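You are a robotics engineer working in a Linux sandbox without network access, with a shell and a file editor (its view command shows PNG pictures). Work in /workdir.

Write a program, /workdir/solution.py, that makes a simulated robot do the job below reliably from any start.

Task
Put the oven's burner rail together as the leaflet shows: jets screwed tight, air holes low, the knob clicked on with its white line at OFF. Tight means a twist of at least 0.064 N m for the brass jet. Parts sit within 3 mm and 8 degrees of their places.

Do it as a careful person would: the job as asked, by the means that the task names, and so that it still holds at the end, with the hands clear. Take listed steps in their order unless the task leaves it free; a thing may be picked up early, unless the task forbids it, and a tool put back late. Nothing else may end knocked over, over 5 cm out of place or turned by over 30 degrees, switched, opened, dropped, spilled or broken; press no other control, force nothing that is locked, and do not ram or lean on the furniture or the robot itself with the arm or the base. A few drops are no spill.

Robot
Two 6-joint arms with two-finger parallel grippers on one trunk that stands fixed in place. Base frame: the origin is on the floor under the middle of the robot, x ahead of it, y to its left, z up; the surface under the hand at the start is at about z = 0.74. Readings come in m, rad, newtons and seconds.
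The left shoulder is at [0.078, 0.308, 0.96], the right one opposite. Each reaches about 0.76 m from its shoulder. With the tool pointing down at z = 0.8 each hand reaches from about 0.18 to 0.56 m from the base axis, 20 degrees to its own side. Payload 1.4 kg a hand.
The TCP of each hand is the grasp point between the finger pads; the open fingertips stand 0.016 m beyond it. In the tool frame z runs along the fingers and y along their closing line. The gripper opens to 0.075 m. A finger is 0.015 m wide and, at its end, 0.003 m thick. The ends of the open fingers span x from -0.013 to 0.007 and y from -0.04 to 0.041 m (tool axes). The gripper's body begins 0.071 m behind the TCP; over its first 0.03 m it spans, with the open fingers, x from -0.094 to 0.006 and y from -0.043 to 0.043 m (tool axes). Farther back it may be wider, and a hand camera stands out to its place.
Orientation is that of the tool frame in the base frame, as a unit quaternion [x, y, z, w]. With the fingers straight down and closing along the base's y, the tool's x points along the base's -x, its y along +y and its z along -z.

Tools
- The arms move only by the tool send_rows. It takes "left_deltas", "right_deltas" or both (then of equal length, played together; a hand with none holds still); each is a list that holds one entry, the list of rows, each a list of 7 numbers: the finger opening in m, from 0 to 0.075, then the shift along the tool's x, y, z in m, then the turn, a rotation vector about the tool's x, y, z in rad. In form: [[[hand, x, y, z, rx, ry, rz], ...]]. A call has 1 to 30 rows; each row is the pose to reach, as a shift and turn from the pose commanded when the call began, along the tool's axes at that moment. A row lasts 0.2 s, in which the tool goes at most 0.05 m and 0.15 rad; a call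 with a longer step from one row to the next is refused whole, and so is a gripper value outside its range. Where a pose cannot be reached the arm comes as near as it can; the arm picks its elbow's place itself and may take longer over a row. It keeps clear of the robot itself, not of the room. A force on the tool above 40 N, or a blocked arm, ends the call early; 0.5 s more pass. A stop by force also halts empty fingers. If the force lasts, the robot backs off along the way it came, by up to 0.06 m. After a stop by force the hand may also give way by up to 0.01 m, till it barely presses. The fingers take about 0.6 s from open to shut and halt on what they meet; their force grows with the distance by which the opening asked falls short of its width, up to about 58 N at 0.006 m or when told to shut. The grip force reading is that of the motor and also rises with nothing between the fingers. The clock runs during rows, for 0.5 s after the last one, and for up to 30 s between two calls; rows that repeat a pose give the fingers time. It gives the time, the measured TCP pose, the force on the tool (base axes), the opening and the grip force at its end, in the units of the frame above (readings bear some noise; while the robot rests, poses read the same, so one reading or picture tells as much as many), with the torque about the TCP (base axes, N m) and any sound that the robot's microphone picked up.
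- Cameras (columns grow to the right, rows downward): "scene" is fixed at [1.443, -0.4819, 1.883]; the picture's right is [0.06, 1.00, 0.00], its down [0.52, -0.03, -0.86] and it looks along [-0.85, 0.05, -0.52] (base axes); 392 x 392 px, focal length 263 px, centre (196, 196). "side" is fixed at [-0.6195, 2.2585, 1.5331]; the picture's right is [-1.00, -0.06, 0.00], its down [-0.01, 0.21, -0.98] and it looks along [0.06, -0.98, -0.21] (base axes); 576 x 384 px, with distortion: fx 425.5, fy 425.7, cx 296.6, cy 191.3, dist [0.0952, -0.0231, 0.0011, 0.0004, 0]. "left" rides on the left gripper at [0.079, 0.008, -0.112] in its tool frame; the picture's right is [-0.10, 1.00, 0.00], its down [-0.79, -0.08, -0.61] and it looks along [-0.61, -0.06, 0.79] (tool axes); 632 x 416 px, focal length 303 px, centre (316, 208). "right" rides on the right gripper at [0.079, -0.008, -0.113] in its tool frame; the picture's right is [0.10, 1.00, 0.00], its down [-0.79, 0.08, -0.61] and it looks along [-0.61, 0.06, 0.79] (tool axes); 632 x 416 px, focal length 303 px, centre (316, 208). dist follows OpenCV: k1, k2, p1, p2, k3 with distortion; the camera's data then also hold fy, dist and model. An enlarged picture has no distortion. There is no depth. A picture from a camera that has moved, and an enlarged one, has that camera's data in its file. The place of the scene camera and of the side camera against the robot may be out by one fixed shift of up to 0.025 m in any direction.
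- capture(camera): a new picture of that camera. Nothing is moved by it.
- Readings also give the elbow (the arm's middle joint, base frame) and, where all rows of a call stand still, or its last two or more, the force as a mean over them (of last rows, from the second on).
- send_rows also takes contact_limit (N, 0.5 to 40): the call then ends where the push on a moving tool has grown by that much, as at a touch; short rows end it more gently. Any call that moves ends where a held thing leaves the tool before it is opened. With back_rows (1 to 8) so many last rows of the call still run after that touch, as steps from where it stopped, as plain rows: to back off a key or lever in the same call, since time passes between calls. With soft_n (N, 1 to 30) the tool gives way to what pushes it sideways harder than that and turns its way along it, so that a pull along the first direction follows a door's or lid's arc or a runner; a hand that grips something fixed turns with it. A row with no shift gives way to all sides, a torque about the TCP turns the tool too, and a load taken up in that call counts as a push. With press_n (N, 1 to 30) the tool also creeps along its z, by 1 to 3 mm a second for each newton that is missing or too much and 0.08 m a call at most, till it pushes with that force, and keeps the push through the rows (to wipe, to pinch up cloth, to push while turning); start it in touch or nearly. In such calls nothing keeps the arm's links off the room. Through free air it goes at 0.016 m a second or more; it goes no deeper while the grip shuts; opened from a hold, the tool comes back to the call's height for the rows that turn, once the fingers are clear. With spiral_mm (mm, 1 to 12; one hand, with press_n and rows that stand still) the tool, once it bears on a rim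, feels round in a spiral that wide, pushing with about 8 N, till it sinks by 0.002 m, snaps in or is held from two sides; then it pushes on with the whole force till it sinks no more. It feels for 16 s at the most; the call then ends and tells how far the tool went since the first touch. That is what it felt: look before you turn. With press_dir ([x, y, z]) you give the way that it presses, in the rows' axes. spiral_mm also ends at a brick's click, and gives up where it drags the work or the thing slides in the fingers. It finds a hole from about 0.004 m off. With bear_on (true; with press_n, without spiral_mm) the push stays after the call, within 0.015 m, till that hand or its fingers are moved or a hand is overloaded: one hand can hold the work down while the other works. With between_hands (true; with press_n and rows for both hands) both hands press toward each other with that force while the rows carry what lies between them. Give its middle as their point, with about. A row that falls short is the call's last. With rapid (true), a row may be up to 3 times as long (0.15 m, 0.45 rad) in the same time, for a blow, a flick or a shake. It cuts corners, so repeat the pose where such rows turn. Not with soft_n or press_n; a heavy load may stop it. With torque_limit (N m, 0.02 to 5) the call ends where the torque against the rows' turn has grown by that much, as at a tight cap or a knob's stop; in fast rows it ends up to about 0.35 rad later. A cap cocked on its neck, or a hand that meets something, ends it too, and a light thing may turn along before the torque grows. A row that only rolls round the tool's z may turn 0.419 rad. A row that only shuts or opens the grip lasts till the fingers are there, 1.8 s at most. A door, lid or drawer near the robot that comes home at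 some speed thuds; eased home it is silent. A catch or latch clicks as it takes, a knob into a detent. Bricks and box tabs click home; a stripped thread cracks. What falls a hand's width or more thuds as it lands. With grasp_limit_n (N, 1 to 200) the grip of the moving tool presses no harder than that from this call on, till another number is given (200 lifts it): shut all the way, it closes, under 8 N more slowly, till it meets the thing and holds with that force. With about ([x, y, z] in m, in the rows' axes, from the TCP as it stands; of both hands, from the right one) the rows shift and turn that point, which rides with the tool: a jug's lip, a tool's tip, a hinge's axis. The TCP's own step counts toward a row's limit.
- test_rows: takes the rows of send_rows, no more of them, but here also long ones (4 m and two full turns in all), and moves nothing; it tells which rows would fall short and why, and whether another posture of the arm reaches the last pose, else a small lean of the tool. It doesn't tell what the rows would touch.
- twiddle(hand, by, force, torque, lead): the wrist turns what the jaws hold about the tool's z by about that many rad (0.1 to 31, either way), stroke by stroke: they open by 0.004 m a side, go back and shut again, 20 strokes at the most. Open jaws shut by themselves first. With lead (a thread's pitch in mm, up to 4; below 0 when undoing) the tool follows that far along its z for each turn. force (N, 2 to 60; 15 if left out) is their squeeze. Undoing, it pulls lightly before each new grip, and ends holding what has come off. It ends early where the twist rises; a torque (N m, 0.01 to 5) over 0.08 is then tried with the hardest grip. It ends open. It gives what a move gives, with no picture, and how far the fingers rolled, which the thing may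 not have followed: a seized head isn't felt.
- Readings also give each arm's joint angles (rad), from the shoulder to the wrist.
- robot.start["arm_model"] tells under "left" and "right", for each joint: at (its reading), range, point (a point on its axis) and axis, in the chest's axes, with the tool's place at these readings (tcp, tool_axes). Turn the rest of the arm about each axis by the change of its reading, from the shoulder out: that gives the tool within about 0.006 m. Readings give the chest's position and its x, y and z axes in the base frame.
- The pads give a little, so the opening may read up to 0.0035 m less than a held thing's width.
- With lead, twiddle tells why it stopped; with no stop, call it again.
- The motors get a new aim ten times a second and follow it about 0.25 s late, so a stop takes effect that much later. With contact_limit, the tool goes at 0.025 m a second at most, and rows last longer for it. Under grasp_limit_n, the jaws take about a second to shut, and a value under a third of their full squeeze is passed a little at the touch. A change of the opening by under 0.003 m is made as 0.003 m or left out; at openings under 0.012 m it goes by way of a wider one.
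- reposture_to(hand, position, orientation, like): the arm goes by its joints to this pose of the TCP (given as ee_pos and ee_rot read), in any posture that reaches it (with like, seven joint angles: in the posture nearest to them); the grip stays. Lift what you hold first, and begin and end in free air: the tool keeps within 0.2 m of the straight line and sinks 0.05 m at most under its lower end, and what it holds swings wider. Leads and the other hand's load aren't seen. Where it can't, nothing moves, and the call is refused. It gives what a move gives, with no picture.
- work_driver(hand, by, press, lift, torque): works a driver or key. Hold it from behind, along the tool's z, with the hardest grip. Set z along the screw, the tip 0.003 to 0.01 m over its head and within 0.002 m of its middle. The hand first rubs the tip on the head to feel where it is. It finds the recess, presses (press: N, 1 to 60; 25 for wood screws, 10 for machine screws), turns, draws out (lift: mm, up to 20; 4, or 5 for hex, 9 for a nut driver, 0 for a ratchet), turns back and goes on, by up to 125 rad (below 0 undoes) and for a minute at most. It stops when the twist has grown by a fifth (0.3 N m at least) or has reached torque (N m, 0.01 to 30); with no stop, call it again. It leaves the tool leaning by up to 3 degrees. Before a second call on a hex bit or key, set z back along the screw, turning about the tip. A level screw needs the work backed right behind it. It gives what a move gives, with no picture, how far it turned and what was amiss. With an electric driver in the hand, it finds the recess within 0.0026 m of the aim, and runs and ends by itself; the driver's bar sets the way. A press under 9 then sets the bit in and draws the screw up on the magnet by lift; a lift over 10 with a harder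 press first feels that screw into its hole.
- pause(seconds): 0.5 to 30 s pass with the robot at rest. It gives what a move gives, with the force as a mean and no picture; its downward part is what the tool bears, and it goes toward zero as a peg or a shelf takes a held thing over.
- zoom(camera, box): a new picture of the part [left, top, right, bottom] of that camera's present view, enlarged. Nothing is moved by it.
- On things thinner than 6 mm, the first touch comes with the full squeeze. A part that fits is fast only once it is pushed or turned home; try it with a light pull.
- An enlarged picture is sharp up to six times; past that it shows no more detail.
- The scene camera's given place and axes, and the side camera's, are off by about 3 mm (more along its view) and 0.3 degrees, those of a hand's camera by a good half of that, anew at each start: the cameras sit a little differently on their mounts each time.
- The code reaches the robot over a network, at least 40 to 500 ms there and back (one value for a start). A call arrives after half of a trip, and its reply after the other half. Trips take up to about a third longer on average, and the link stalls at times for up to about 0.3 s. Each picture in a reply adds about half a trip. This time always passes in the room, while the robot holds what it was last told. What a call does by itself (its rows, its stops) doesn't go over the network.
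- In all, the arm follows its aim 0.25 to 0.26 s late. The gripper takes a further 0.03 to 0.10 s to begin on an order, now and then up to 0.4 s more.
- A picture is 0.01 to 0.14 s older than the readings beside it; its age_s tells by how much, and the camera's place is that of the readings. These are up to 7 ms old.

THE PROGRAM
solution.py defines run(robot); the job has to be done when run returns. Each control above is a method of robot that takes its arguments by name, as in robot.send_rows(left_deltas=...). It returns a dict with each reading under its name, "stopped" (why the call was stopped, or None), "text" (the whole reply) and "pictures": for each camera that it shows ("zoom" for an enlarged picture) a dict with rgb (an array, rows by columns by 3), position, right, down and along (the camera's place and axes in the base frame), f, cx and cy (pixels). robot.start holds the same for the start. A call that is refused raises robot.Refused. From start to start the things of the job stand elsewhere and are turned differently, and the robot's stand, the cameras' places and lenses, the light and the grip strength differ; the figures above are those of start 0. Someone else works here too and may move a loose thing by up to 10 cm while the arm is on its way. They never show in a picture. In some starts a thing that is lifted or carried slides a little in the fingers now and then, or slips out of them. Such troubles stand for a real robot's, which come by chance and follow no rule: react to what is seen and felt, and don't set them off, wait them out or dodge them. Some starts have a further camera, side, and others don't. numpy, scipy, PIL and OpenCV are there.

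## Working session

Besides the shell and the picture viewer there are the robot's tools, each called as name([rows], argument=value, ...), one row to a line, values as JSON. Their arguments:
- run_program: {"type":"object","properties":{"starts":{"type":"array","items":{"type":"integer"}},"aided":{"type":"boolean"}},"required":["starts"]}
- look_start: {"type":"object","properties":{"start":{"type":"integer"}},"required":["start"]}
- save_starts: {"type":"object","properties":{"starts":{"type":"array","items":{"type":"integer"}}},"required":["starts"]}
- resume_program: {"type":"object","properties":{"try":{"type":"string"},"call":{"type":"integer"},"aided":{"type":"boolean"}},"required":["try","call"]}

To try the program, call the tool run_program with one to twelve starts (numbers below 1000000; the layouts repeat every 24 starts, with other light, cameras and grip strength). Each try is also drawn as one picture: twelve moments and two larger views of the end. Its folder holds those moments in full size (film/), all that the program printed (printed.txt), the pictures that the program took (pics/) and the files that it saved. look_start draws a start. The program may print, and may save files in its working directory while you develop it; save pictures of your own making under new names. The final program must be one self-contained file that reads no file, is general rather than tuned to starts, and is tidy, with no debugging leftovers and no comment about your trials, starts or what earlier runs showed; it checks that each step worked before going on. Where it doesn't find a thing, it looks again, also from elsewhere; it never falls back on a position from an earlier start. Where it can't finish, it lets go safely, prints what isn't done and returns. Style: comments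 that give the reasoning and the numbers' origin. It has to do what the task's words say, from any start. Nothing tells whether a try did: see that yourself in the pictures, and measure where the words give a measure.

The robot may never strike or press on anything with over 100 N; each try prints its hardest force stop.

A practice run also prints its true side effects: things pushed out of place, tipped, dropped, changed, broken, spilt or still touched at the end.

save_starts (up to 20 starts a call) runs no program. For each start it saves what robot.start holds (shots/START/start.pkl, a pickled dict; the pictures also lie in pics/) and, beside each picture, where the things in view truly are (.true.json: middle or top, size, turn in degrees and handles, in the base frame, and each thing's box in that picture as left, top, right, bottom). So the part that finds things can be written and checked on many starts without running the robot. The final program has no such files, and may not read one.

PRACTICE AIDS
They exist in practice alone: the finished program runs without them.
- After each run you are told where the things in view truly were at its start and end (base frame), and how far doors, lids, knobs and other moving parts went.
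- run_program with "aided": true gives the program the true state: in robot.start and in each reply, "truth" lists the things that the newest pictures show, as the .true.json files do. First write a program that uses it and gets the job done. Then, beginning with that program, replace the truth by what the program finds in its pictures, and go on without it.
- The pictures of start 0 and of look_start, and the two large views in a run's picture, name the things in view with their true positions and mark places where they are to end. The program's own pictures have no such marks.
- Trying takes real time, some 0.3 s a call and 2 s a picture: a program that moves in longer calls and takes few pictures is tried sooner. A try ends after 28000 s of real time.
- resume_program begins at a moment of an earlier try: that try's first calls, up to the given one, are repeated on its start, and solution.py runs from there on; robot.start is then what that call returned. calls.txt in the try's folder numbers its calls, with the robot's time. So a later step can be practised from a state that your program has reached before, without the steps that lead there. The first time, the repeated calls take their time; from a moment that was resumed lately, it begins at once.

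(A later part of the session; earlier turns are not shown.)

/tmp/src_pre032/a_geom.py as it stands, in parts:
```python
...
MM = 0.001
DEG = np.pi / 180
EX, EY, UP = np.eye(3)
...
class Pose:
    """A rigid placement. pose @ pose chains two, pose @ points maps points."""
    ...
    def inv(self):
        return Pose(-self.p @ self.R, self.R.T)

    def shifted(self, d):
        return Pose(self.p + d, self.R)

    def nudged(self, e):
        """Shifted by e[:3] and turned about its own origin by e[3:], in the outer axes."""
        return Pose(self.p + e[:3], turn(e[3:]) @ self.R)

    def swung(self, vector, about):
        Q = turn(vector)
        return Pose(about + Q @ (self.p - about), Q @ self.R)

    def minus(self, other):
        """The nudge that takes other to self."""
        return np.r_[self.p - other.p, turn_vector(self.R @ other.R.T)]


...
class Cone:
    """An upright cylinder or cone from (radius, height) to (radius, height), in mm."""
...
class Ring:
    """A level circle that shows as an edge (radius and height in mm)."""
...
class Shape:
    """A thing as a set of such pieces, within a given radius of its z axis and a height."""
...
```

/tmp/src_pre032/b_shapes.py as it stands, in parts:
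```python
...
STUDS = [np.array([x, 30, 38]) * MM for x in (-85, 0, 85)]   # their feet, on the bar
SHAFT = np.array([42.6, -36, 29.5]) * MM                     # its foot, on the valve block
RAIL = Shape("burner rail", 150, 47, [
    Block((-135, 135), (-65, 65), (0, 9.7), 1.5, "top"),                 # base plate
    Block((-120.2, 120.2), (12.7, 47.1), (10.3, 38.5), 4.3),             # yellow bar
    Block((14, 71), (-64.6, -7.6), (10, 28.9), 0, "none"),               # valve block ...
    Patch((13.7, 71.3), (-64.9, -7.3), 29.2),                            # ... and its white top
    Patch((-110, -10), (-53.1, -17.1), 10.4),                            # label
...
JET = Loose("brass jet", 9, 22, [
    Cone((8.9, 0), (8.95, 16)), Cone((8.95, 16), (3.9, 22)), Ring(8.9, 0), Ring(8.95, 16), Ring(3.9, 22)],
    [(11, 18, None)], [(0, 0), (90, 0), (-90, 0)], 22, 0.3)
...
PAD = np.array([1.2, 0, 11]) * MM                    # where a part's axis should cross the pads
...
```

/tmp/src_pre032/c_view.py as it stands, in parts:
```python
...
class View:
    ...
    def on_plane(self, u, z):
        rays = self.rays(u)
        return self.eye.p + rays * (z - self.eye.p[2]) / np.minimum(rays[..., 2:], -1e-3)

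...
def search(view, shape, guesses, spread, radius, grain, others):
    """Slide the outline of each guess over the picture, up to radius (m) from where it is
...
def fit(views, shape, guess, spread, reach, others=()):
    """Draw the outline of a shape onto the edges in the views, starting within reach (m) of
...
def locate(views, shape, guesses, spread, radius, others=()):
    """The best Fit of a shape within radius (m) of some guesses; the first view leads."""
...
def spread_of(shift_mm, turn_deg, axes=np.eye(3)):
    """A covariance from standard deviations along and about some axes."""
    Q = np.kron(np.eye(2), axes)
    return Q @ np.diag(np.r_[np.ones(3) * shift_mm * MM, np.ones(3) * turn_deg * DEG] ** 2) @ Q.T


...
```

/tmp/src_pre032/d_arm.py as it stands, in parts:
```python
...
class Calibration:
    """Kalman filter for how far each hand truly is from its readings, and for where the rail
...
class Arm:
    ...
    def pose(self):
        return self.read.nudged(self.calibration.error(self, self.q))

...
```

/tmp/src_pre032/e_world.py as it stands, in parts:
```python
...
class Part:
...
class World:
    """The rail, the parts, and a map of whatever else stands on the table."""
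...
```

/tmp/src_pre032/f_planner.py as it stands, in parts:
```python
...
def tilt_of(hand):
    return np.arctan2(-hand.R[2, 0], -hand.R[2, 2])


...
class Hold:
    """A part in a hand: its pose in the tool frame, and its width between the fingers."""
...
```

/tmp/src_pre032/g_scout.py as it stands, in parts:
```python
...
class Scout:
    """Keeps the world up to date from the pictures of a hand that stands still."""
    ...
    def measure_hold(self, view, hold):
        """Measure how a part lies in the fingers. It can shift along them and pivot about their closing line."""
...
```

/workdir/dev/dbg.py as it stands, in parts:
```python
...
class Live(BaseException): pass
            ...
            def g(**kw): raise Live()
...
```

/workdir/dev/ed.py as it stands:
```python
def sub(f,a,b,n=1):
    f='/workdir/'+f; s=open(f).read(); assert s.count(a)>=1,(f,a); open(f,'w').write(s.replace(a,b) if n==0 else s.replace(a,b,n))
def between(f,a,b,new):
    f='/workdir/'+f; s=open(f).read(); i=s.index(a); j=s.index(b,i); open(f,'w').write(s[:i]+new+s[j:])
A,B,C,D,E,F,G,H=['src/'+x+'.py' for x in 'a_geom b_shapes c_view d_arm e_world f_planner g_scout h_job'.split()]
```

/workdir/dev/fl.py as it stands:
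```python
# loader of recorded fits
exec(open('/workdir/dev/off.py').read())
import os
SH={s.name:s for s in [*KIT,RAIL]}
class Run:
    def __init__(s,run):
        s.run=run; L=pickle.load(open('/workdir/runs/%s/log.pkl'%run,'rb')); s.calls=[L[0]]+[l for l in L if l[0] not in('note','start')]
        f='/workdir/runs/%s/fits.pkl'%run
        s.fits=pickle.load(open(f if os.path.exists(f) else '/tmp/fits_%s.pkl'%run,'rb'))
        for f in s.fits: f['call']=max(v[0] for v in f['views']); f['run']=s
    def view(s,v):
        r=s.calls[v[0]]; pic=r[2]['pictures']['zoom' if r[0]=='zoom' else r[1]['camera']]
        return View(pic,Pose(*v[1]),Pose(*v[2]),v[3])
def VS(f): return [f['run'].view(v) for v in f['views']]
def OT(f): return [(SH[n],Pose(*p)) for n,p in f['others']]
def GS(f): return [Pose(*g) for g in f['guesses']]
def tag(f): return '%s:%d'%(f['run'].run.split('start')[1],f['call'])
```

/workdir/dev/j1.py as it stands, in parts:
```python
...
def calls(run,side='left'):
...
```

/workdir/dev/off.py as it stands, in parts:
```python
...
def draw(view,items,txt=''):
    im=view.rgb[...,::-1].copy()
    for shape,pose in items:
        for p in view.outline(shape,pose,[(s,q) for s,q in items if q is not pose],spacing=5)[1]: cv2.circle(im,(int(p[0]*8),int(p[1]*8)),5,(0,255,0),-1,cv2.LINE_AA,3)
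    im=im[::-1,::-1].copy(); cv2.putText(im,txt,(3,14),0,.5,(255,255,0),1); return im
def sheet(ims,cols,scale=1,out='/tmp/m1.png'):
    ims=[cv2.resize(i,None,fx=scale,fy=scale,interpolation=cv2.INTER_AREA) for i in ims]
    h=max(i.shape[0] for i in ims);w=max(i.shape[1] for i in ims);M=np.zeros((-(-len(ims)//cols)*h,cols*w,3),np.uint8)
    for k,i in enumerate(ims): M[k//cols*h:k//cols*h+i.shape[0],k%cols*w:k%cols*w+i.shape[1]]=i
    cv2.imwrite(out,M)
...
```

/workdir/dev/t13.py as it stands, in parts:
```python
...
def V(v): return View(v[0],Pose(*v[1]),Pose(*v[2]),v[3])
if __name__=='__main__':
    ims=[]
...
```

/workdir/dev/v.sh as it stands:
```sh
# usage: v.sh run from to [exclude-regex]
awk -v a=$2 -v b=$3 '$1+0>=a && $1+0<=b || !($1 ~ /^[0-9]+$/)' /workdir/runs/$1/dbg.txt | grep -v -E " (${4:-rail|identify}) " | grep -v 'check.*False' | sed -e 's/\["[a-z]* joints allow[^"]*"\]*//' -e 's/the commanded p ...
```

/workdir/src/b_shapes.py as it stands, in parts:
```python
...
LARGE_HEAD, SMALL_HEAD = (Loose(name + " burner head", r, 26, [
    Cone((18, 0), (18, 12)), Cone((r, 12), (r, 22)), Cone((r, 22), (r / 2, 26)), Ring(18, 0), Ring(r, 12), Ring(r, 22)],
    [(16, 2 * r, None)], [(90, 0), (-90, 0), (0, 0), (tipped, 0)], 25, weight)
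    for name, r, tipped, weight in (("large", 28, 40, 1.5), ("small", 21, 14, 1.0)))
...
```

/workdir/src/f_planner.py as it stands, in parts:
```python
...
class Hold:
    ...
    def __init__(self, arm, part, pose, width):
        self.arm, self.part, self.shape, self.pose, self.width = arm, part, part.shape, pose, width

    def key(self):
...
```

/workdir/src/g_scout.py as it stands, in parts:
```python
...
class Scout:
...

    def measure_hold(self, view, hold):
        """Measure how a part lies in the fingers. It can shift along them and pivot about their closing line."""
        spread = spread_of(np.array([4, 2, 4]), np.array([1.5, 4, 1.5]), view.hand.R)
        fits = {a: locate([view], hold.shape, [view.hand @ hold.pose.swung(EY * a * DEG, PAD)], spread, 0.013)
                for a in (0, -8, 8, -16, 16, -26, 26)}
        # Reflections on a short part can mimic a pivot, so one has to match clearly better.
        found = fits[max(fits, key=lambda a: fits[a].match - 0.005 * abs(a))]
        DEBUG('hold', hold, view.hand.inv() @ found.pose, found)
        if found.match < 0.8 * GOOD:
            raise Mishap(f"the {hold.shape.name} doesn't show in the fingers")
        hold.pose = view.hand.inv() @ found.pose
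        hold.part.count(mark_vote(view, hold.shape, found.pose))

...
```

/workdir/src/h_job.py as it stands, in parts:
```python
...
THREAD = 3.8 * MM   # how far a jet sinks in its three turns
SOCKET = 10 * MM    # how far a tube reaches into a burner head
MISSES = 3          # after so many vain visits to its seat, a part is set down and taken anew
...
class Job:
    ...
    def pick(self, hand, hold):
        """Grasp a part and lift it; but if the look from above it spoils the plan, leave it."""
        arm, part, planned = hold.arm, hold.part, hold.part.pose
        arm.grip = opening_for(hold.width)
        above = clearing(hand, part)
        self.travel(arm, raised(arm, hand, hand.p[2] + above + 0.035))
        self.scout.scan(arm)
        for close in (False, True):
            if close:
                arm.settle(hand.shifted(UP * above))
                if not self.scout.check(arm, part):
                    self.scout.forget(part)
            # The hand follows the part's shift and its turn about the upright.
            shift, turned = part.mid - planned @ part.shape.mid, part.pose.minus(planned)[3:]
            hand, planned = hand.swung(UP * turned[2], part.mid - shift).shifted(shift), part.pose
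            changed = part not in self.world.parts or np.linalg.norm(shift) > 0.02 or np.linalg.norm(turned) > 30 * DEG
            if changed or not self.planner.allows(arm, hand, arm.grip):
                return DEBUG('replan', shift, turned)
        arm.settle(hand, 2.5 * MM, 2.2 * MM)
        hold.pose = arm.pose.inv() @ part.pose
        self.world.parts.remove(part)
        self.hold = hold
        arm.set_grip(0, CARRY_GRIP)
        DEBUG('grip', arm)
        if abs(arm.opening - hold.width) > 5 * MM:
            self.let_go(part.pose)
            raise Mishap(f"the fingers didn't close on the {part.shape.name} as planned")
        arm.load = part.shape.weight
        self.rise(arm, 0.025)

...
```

View /tmp/a.png

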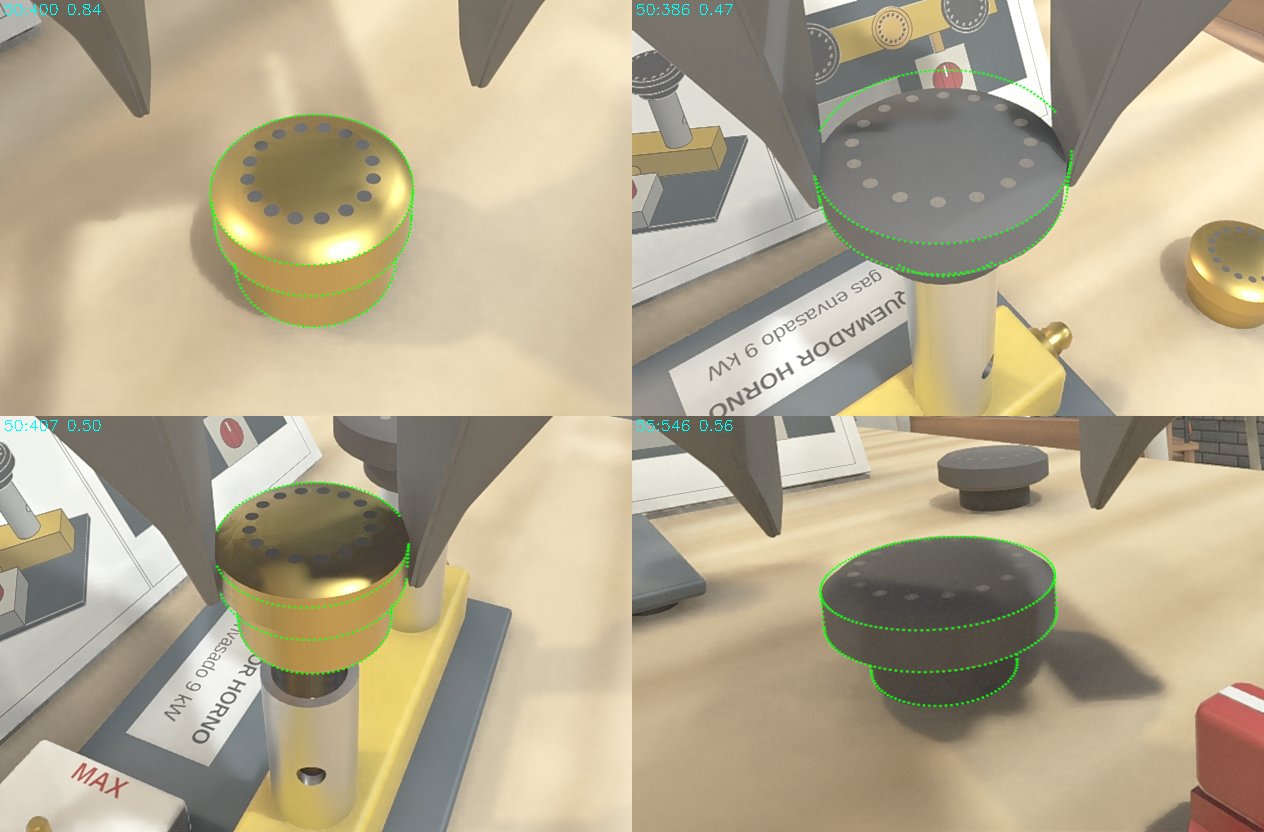

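```bash
cd /workdir; export OMP_NUM_THREADS=1; python3 - <<'EOF'
exec(open('/workdir/dev/ed.py').read())
sub(B,"""    Cone((18, 0), (18, 12)), Cone((r, 12), (r, 22)), Cone((r, 22), (r / 2, 26)), Ring(18, 0), Ring(r, 12), Ring(r, 22)],
    [(16, 2 * r, None)]""","""    Cone((18, 0), (18, 14)), Cone((r, 14), (r, 23)), Cone((r, 23), (0.6 * r, 26)), Ring(18, 0), Ring(r, 14), Ring(r, 23)],
    [(17, 2 * r, None)]""")
sub(F,"""        self.arm, self.part, self.shape, self.pose, self.width = arm, part, part.shape, pose, width
""","""        self.arm, self.part, self.shape, self.width = arm, part, part.shape, width
        self.pose = self.taken = pose   # now, and when the fingers closed
""")
between(G,"    def measure_hold","        # Reflections",'''    def measure_hold(self, view, hold):
        """Measure how a part lies in the fingers. One picture hardly tells its distance, but it can
        only have slid up or down, or pivoted about the closing line, since it was taken."""
        slide = np.r_[UP * 4 * MM, 0, 0, 0]
        pivot = np.r_[view.hand.R @ np.cross(EY, hold.taken.p - PAD), view.hand.R @ EY] * 5 * DEG
        spread = spread_of(np.array([1, 2, 1]), 1, view.hand.R) + np.outer(slide, slide) + np.outer(pivot, pivot)
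        fits = {a: locate([view], hold.shape, [view.hand @ hold.taken.swung(EY * a * DEG, PAD)], spread, 0.013)
                for a in (0, -8, 8, -16, 16, -26, 26)}
''')
sub(H,"        hold.pose = arm.pose.inv() @ part.pose\n","        hold.pose = hold.taken = arm.pose.inv() @ part.pose\n")
EOF
cat > /tmp/x.py <<'EOF'
exec(open('/workdir/dev/fl.py').read())
R=Run('031_start50')
T=[t for c in R.calls[-12:] if c[2] for t in c[2].get('truth',[])]
print({t['name']+str(t['centre'][:2]):t['foot_top_z'] for t in T})
taken=None
def DEBUG(k,*a):
    if k=='hold': print('%.2f'%a[2].match,a[1].minus(a[0].taken)*np.r_[1e3,1e3,1e3,1/DEG,1/DEG,1/DEG])
S=Scout(World(Calibration())); last=-99
for f in R.fits:
    if f['by']=='measure_hold' and 'head' in f['shape'] and f['call']!=last:
        v=VS(f)[0]
        if f['call']-last>12: h=Hold(None,Part(SH[f['shape']],None),v.hand.inv()@GS(f)[0],0.05)
        last=f['call']; print(tag(f),end=' '); S.measure_hold(v,h)
EOF
python3 /tmp/x.py; W=200 sh dev/v.sh 031_start50 370 480 | grep -E 'seated|standing|hold'
```

```text
{'burner rail[0.517, 0.227]': [0.74, 0.787], 'long mixer tube[0.481, 0.311]': [0.778, 0.853], 'large burner head[0.481, 0.311]': [0.841, 0.867], 'short mixer tube[0.486, 0.226]': [0.778, 0.828], 'small burner head[0.487, 0.226]': [0.816, 0.842], 'long mixer tube[0.492, 0.141]': [0.778, 0.853], 'large burner head[0.492, 0.141]': [0.841, 0.867], 'brass jet[0.492, 0.141]': [0.778, 0.8], 'brass jet[0.481, 0.311]': [0.778, 0.8], 'gas knob[0.55, 0.273]': [0.77, 0.796], 'leaflet[0.709, 0.2]': [0.74, 1.005], 'grill bar[0.365, 0.655]': [0.74, 0.761], 'coal grate[0.561, 0.655]': [0.74, 0.763], 'grill bar[0.365, 0.705]': [0.74, 0.761], 'grill bar[0.365, 0.755]': [0.74, 0.761], 'grease cup[0.35, 0.85]': [0.74, 0.775]}
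50:383 0.76 [-0.2  0.2  1.1 -0.1 -0.2  0. ]
50:386 0.84 [-0.4  0.2  1.2 -0.1 -0.6  0. ]
50:390 0.85 [-0.7  0.2  1.1 -0.1 -1.7  0. ]
50:407 0.76 [-0.   0.2  1.1  0.3 -0.4 -0.1]
50:410 0.78 [-0.2  0.2  1.3  0.3 -0.5 -0.1]
50:414 0.78 [-0.2  0.3  1.1  0.2 -0.8 -0.1]
50:429 0.81 [ 0.5 -0.8  0.6  0.1  0.5 -0. ]
50:432 0.83 [ 0.4 -0.8  0.6  0.1  0.4 -0. ]
50:436 0.82 [-0.  -0.8  0.6 -0.1 -0.8 -0. ]
371 1053s standing last mixer tube 0.79 [-0.7,0.0,1.7] [-0.0,-0.3,-0.0] true[481.0,311.0,815.0] y122 t0
383 1087s hold 0.62 change [-1.9,0.2,-4.5] [0.3,-5.6,-0.1] at [5.5,0.0,22.4]
386 1094s hold 0.60 change [0.1,-0.2,-0.2] [0.4,-0.1,-0.1] at [5.6,-0.1,22.2]
390 1106s hold 0.64 change [0.6,0.2,5.2] [-0.7,3.9,0.2] at [6.2,0.0,27.4]
390 1106s seated first burner head [1.9,-1.2,-0.7]
394 1111s standing first burner head 0.76 [1.0,-0.7,-1.4] [0.1,0.1,0.0] true[492.0,141.0,854.0] y11 t0
407 1143s hold 0.51 change [0.2,0.2,-0.5] [0.3,0.1,-0.1] at [4.9,-0.2,24.6]
410 1149s hold 0.55 change [0.7,0.2,-0.8] [0.5,0.2,-0.2] at [5.6,-0.0,23.8]
414 1162s hold 0.53 change [-0.1,-0.2,0.4] [0.3,0.0,-0.1] at [5.4,-0.3,24.2]
414 1162s seated middle burner head [0.3,1.4,1.4]
418 1167s standing middle burner head 0.66 [0.8,0.2,-1.2] [0.3,0.2,0.0] true[487.0,226.0,829.0] y83 t0
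429 1196s hold 0.68 change [0.2,-0.9,-0.2] [0.1,0.3,0.0] at [1.8,-0.3,28.3]
432 1202s hold 0.69 change [0.1,0.0,-0.1] [-0.0,-0.1,0.0] at [1.9,-0.3,28.2]
436 1215s hold 0.69 change [-0.7,0.1,0.2] [-0.0,-1.3,-0.0] at [1.3,-0.2,28.4]
436 1215s seated last burner head [0.7,0.3,-0.0]
440 1219s standing last burner head 0.73 [0.4,0.3,-1.3] [0.0,0.0,0.0] true[481.0,311.0,854.0] y149 t0
452 1254s hold 0.89 change [-0.5,0.8,0.5] [-0.2,0.1,0.4] at [2.6,-0.1,23.1]
455 1260s hold 0.91 change [0.1,-0.0,-0.2] [0.1,0.1,0.1] at [2.7,-0.1,22.9]
461 1281s hold 0.87 change [0.1,0.0,-0.0] [-0.1,0.2,0.2] at [2.8,-0.0,22.9]
461 1281s seated knob [0.6,-0.3,-2.4]
467 1295s standing knob 0.86 [0.2,-0.1,-6.4] [0.7,-0.0,-0.2] true[550.0,273.0,783.0] y93 t0
470 1301s standing first burner head 0.77 [0.9,-1.0,-1.8] [0.2,0.0,-0.0] true[492.0,141.0,854.0] y11 t0
473 1305s standing middle burner head 0.72 [0.0,0.2,-0.6] [0.5,0.6,-0.0] true[487.0,226.0,829.0] y83 t0
476 1309s standing last burner head 0.73 [0.3,0.0,-1.0] [0.0,-0.0,-0.0] true[481.0,311.0,854.0] y149 t0
479 1313s standing knob 0.80 [0.0,-0.1,-6.0] [0.0,-0.2,-0.3] true[550.0,273.0,783.0] y93 t0
```

```bash
cd /workdir; export OMP_NUM_THREADS=1; python3 - <<'EOF'
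exec(open('/workdir/dev/ed.py').read())
sub(H,"SOCKET = 10 * MM ","SOCKET = 12 * MM ")
EOF
ls /tmp/fits_*; cat > /tmp/x.py <<'EOF'
exec(open('/workdir/dev/fl.py').read())
ims=[]
for run,calls in(('031_start55',(331,332)),('031_start65',(60,61))):
    R=Run(run)
    for f in R.fits:
        if f['shape']==RAIL.name and f['call'] in calls:
            vs=VS(f); p=Pose(*f['pose']); print(tag(f),f['by'],f['kind'],'%.2f'%f['match'],f['count'],p.minus(GS(f)[0])*np.r_[1e3,1e3,1e3,1/DEG,1/DEG,1/DEG])
            for v in vs: ims.append(draw(v,[(RAIL,p)]+OT(f),tag(f)))
sheet(ims[:4],2,1,'/tmp/a.png')
EOF
python3 /tmp/x.py
```

```text
/tmp/fits_031_start50.pkl
/tmp/fits_031_start55.pkl
/tmp/fits_031_start65.pkl
55:332 measure_seat fit 0.56 365 [-6.9  4.9  6.3 -0.5  0.5 -1.1]
65:61 sight_rail locate 0.64 536 [-6.5 -4.3  5.4 -1.8 -0.8 -2.1]
```

View /tmp/a.png

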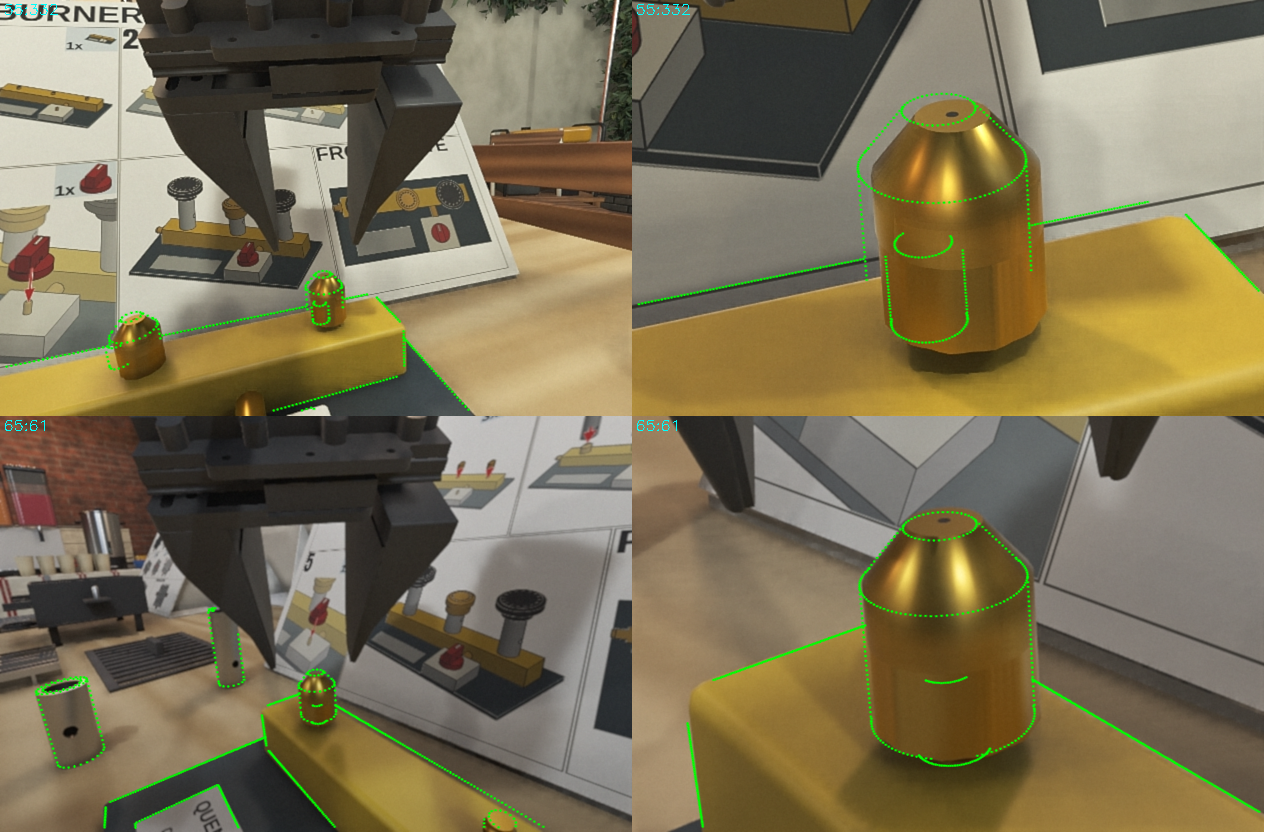

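```bash
cd /workdir; export OMP_NUM_THREADS=1; cat > dev/t17.py <<'EOF'
exec(open('/workdir/dev/fl.py').read())
class Placed:
    def __init__(self, shape, pose, drawn=True):
        self.shape, self.pose, self.drawn = shape, pose, drawn
    def gap(self, X): return self.shape.gap(self.pose.inv() @ X)
    def skin(self): return self.pose @ self.shape.skin
    def edges(self, eye, step):
        if self.drawn:
            points, tangents = self.shape.edges(self.pose.inv() @ eye, step)
            yield self.pose @ points, tangents @ self.pose.R.T
def assembly(f,drawn):
    rail=GS(f)[0]; on=[];rest=[]
    for s,p in OT(f):
        q=rail.inv()@p
        if min(np.hypot(*(q.p-x)[:2]) for x in STUDS)<1e-5 : on.append(Placed(s,q,drawn or not (s is JET and q.p[2]>0.04)))
        else: rest.append((s,p))
    return Shape('burner rail',150,47,RAIL.pieces+on),rest
def multi(vs,shape,g,others,spread,ks):
    fits=[]
    for k in ks:
        fits.append(fit(vs,shape,fit(vs[:1],shape,k,spread,7*MM,others).pose,spread,1.5*MM,others))
    return fits
U=np.r_[1e3,1e3,1e3,1/DEG,1/DEG,1/DEG]
if __name__=='__main__':
  for run in sys.argv[1:]:
    R=Run(run)
    for f in R.fits:
        if f['shape']==RAIL.name and len(f['views'])==2:
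            vs=VS(f); g=GS(f)[0]; old=Pose(*f['pose']); sp=spread_of(10,3)
            focus=vs[1].on_plane(vs[1].extent/2,0.79); S=min([*STUDS,SHAFT],key=lambda x:np.linalg.norm(g@x-focus))
            sh,rest=assembly(f,False)
            t=time.time()
            ks=[g]+search(vs[0],sh,[g.nudged(np.r_[0,0,0,0,0,a*DEG]) for a in (0,-2,2)],sp,0.025,sh.size/70,rest)
            fs=multi(vs,sh,g,rest,sp,ks); new=max(fs,key=lambda x:x.match); t=time.time()-t
            sh2,_=assembly(f,True)
            ks=[old,new.pose]+[g.shifted(d*0.005) for d in np.r_[np.eye(3),-np.eye(3)]]
            ref=max(multi(vs,sh2,g,rest,sp,ks),key=lambda x:x.match)
            d=lambda p:(p@S-ref.pose@S)*1e3
            flag=max(np.abs(d(old)).max(),np.abs(d(new.pose)).max())>1.2
            if flag: print(tag(f),f['by'][:5],'t%.0f'%(tilt_of(vs[0].hand)/DEG),'old %.2f'%f['match'],d(old),'new %.2f'%new.match,d(new.pose),'ref %.2f'%ref.match,'pred',d(g),[round(x.match*100) for x in fs],'%.1fs'%t)
            else: print('.',end='')
EOF
(python3 dev/t17.py 031_start55 > /tmp/o1.txt & python3 dev/t17.py 031_start65 031_start50 > /tmp/o2.txt; wait); cat /tmp/o1.txt /tmp/o2.txt
```

```text
Still running in the background as job /tmp/bash_jobs.1000/f4a03d0cd01a (pid 6994).
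```

```bash
cat /tmp/o1.txt /tmp/o2.txt | cut -c1-230 | head -90; wc /tmp/o1.txt /tmp/o2.txt
```

```text
....55:69 sight t35 old 0.74 [-0.6  2.3  0.7] new 0.77 [-0.4  0.9  0.4] ref 0.73 pred [ 1.7 -1.5  1.1] [77, 77, 77, 77] 1.9s
.55:75 measu t36 old 0.81 [-1.1 -1.1  1. ] new 0.53 [-0.2 -2.4  3.1] ref 0.84 pred [1.  1.3 0.1] [53, 53, 48, 48] 4.4s
................55:332 measu t40 old 0.56 [-7.4  6.   7.3] new 0.86 [-0.   0.1 -0. ] ref 0.83 pred [0.9 1.3 0.6] [86, 86, 86, 86] 4.5s
..55:342 measu t40 old 0.55 [-7.6  6.3  7.6] new 0.86 [-0.   0.1  0. ] ref 0.82 pred [1.3 1.5 0.4] [86, 86, 86, 86] 5.1s
..55:352 measu t40 old 0.63 [-5.   3.6  4.6] new 0.86 [0.  0.1 0. ] ref 0.83 pred [1.9 1.6 1. ] [86, 86, 86, 86] 4.7s
.55:359 measu t40 old 0.88 [ 0.3  0.1 -0.1] new 0.68 [-7.8 15.2 14.1] ref 0.85 pred [ 0.5 -0.8  0.4] [68, 67, 68, 67] 10.8s
55:362 measu t40 old 0.65 [-4.2  2.9  3.8] new 0.84 [0.  0.2 0. ] ref 0.82 pred [2.1 1.4 1.1] [83, 84, 83, 83] 5.3s
..55:372 measu t40 old 0.66 [-5.1  4.   5. ] new 0.86 [-0.   0.1  0. ] ref 0.82 pred [1.3 1.2 1. ] [86, 86, 86, 86] 4.3s
.55:379 measu t40 old 0.84 [ 0.3  0.1 -0.2] new 0.72 [-8.6 20.5 17.1] ref 0.84 pred [ 1.1 -0.9  0.9] [72, 72, 72, 72] 11.0s
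...55:462 measu t45 old 0.83 [-1.1 -1.1  1.3] new 0.78 [-0. -0.  0.] ref 0.78 pred [-1.  -1.7  0.5] [78, 23, 45, 22] 2.8s
55:465 measu t47 old 0.65 [ 6.3 -5.4  4.4] new 0.83 [-0. -0.  0.] ref 0.83 pred [-0.8 -2.2  0.2] [83, 83, 83, 83] 3.1s
55:469 measu t46 old 0.97 [-0.8 -1.3  0.9] new 0.91 [-0. -0.  0.] ref 0.91 pred [-0.4  0.4 -0.2] [91, 91, 91, 91] 3.7s
...............65:61 sight t39 old 0.64 [-2.2 -1.4  1.6] new 0.66 [-2.4 -1.6  1.8] ref 0.65 pred [ 1.9  3.2 -1.8] [66, 66, 66, 66] 5.6s
......65:103 measu t39 old 0.77 [-0.4 -0.1  1.2] new 0.86 [-0.4 -0.1  1.2] ref 0.70 pred [1.5 0.2 2.5] [86, 86, 86, 86] 4.8s
................65:311 sight t44 old 0.68 [ 0.1 -1.4 -0.1] new 0.64 [-0.5 -1.3  0.2] ref 0.62 pred [ 1.1 -1.1  0.9] [64, 64, 64, 64] 3.2s
.65:378 sight t39 old 0.83 [-0.2  2.3  0.9] new 0.70 [-0.1  0.2  0.2] ref 0.64 pred [-0.3  0.1 -0.5] [70, 70, 70, 70] 1.6s
65:381 sight t40 old 0.84 [0.  2.2 0.5] new 0.71 [ 0.  0. -0.] ref 0.71 pred [-0.2 -0.8 -0.5] [71, 71, 71, 71] 1.8s
.65:391 sight t39 old 0.73 [-0.1  2.1  1. ] new 0.65 [-0.  0.  0.] ref 0.65 pred [-0.6  1.  -0.9] [65, 65, 65, 65] 2.1s
...........50:117 sight t-0 old 0.89 [-0.1  0.3  2.2] new 0.90 [-0.1  0.3  2.2] ref 0.66 pred [-0.7  2.5  0.9] [90, 90, 90, 90] 1.6s
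...............................50:394 sight t14 old 0.63 [-1.1  0.2  2.4] new 0.62 [-0.  0.  0.] ref 0.62 pred [-2.6  0.1  1.7] [62, 62, 62, 62] 3.1s
...50:418 sight t21 old 0.91 [-0.6  0.   1.8] new 0.72 [-0.  0.  0.] ref 0.72 pred [-2.   0.1  1.3] [72, 72, 72, 72] 3.9s
50:429 sight t-0 old 0.67 [-0.4 -0.2  1.4] new 0.57 [ 0. -0.  0.] ref 0.57 pred [-0.2 -1.3  1.6] [57, 57, 57, 57] 2.6s
50:432 sight t0 old 0.72 [-0.4 -0.3  1.8] new 0.58 [-0. -0.  0.] ref 0.58 pred [-0.4 -1.5  1.6] [58, 58, 58, 58] 2.9s
50:436 sight t0 old 0.76 [-0.4 -0.4  1.8] new 0.58 [ 0. -0.  0.] ref 0.58 pred [ 0.2 -1.1  2. ] [58, 58, 58, 58] 3.1s
50:440 sight t-0 old 0.84 [-0.5 -0.2  1.5] new 0.63 [-0.  0.  0.] ref 0.62 pred [-0.9 -1.5  1.7] [62, 62, 62, 63] 3.5s
50:452 sight t10 old 0.59 [-0.4  0.5  1.3] new 0.51 [ 0.  0. -0.] ref 0.51 pred [-1.1  0.5  1.4] [51, 51, 44, 51] 4.3s
...50:470 sight t10 old 0.65 [-1.2  0.1  2.7] new 0.64 [ 0. -0.  0.] ref 0.64 pred [-1.3  0.5  2.6] [64, 64, 64, 64] 4.0s
50:473 sight t9 old 0.86 [-0.6 -0.1  1.8] new 0.73 [-0.  0.  0.] ref 0.73 pred [-1.3 -1.1  2.3] [73, 73, 73, 73] 4.5s
50:476 sight t10 old 0.83 [-0.5 -0.2  1.5] new 0.69 [-0. -0.  0.] ref 0.69 pred [-1.4 -0.5  2.4] [68, 69, 68, 68] 3.7s
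50:479 sight t10 old 0.83 [-0.7  0.3  1.4] new 0.74 [ 0. -0. -0.] ref 0.74 pred [-0.7  1.1  2.5] [74, 74, 74, 74] 5.9s
  12  304 1472 /tmp/o1.txt
  18  444 2225 /tmp/o2.txt
  30  748 3697 total
```

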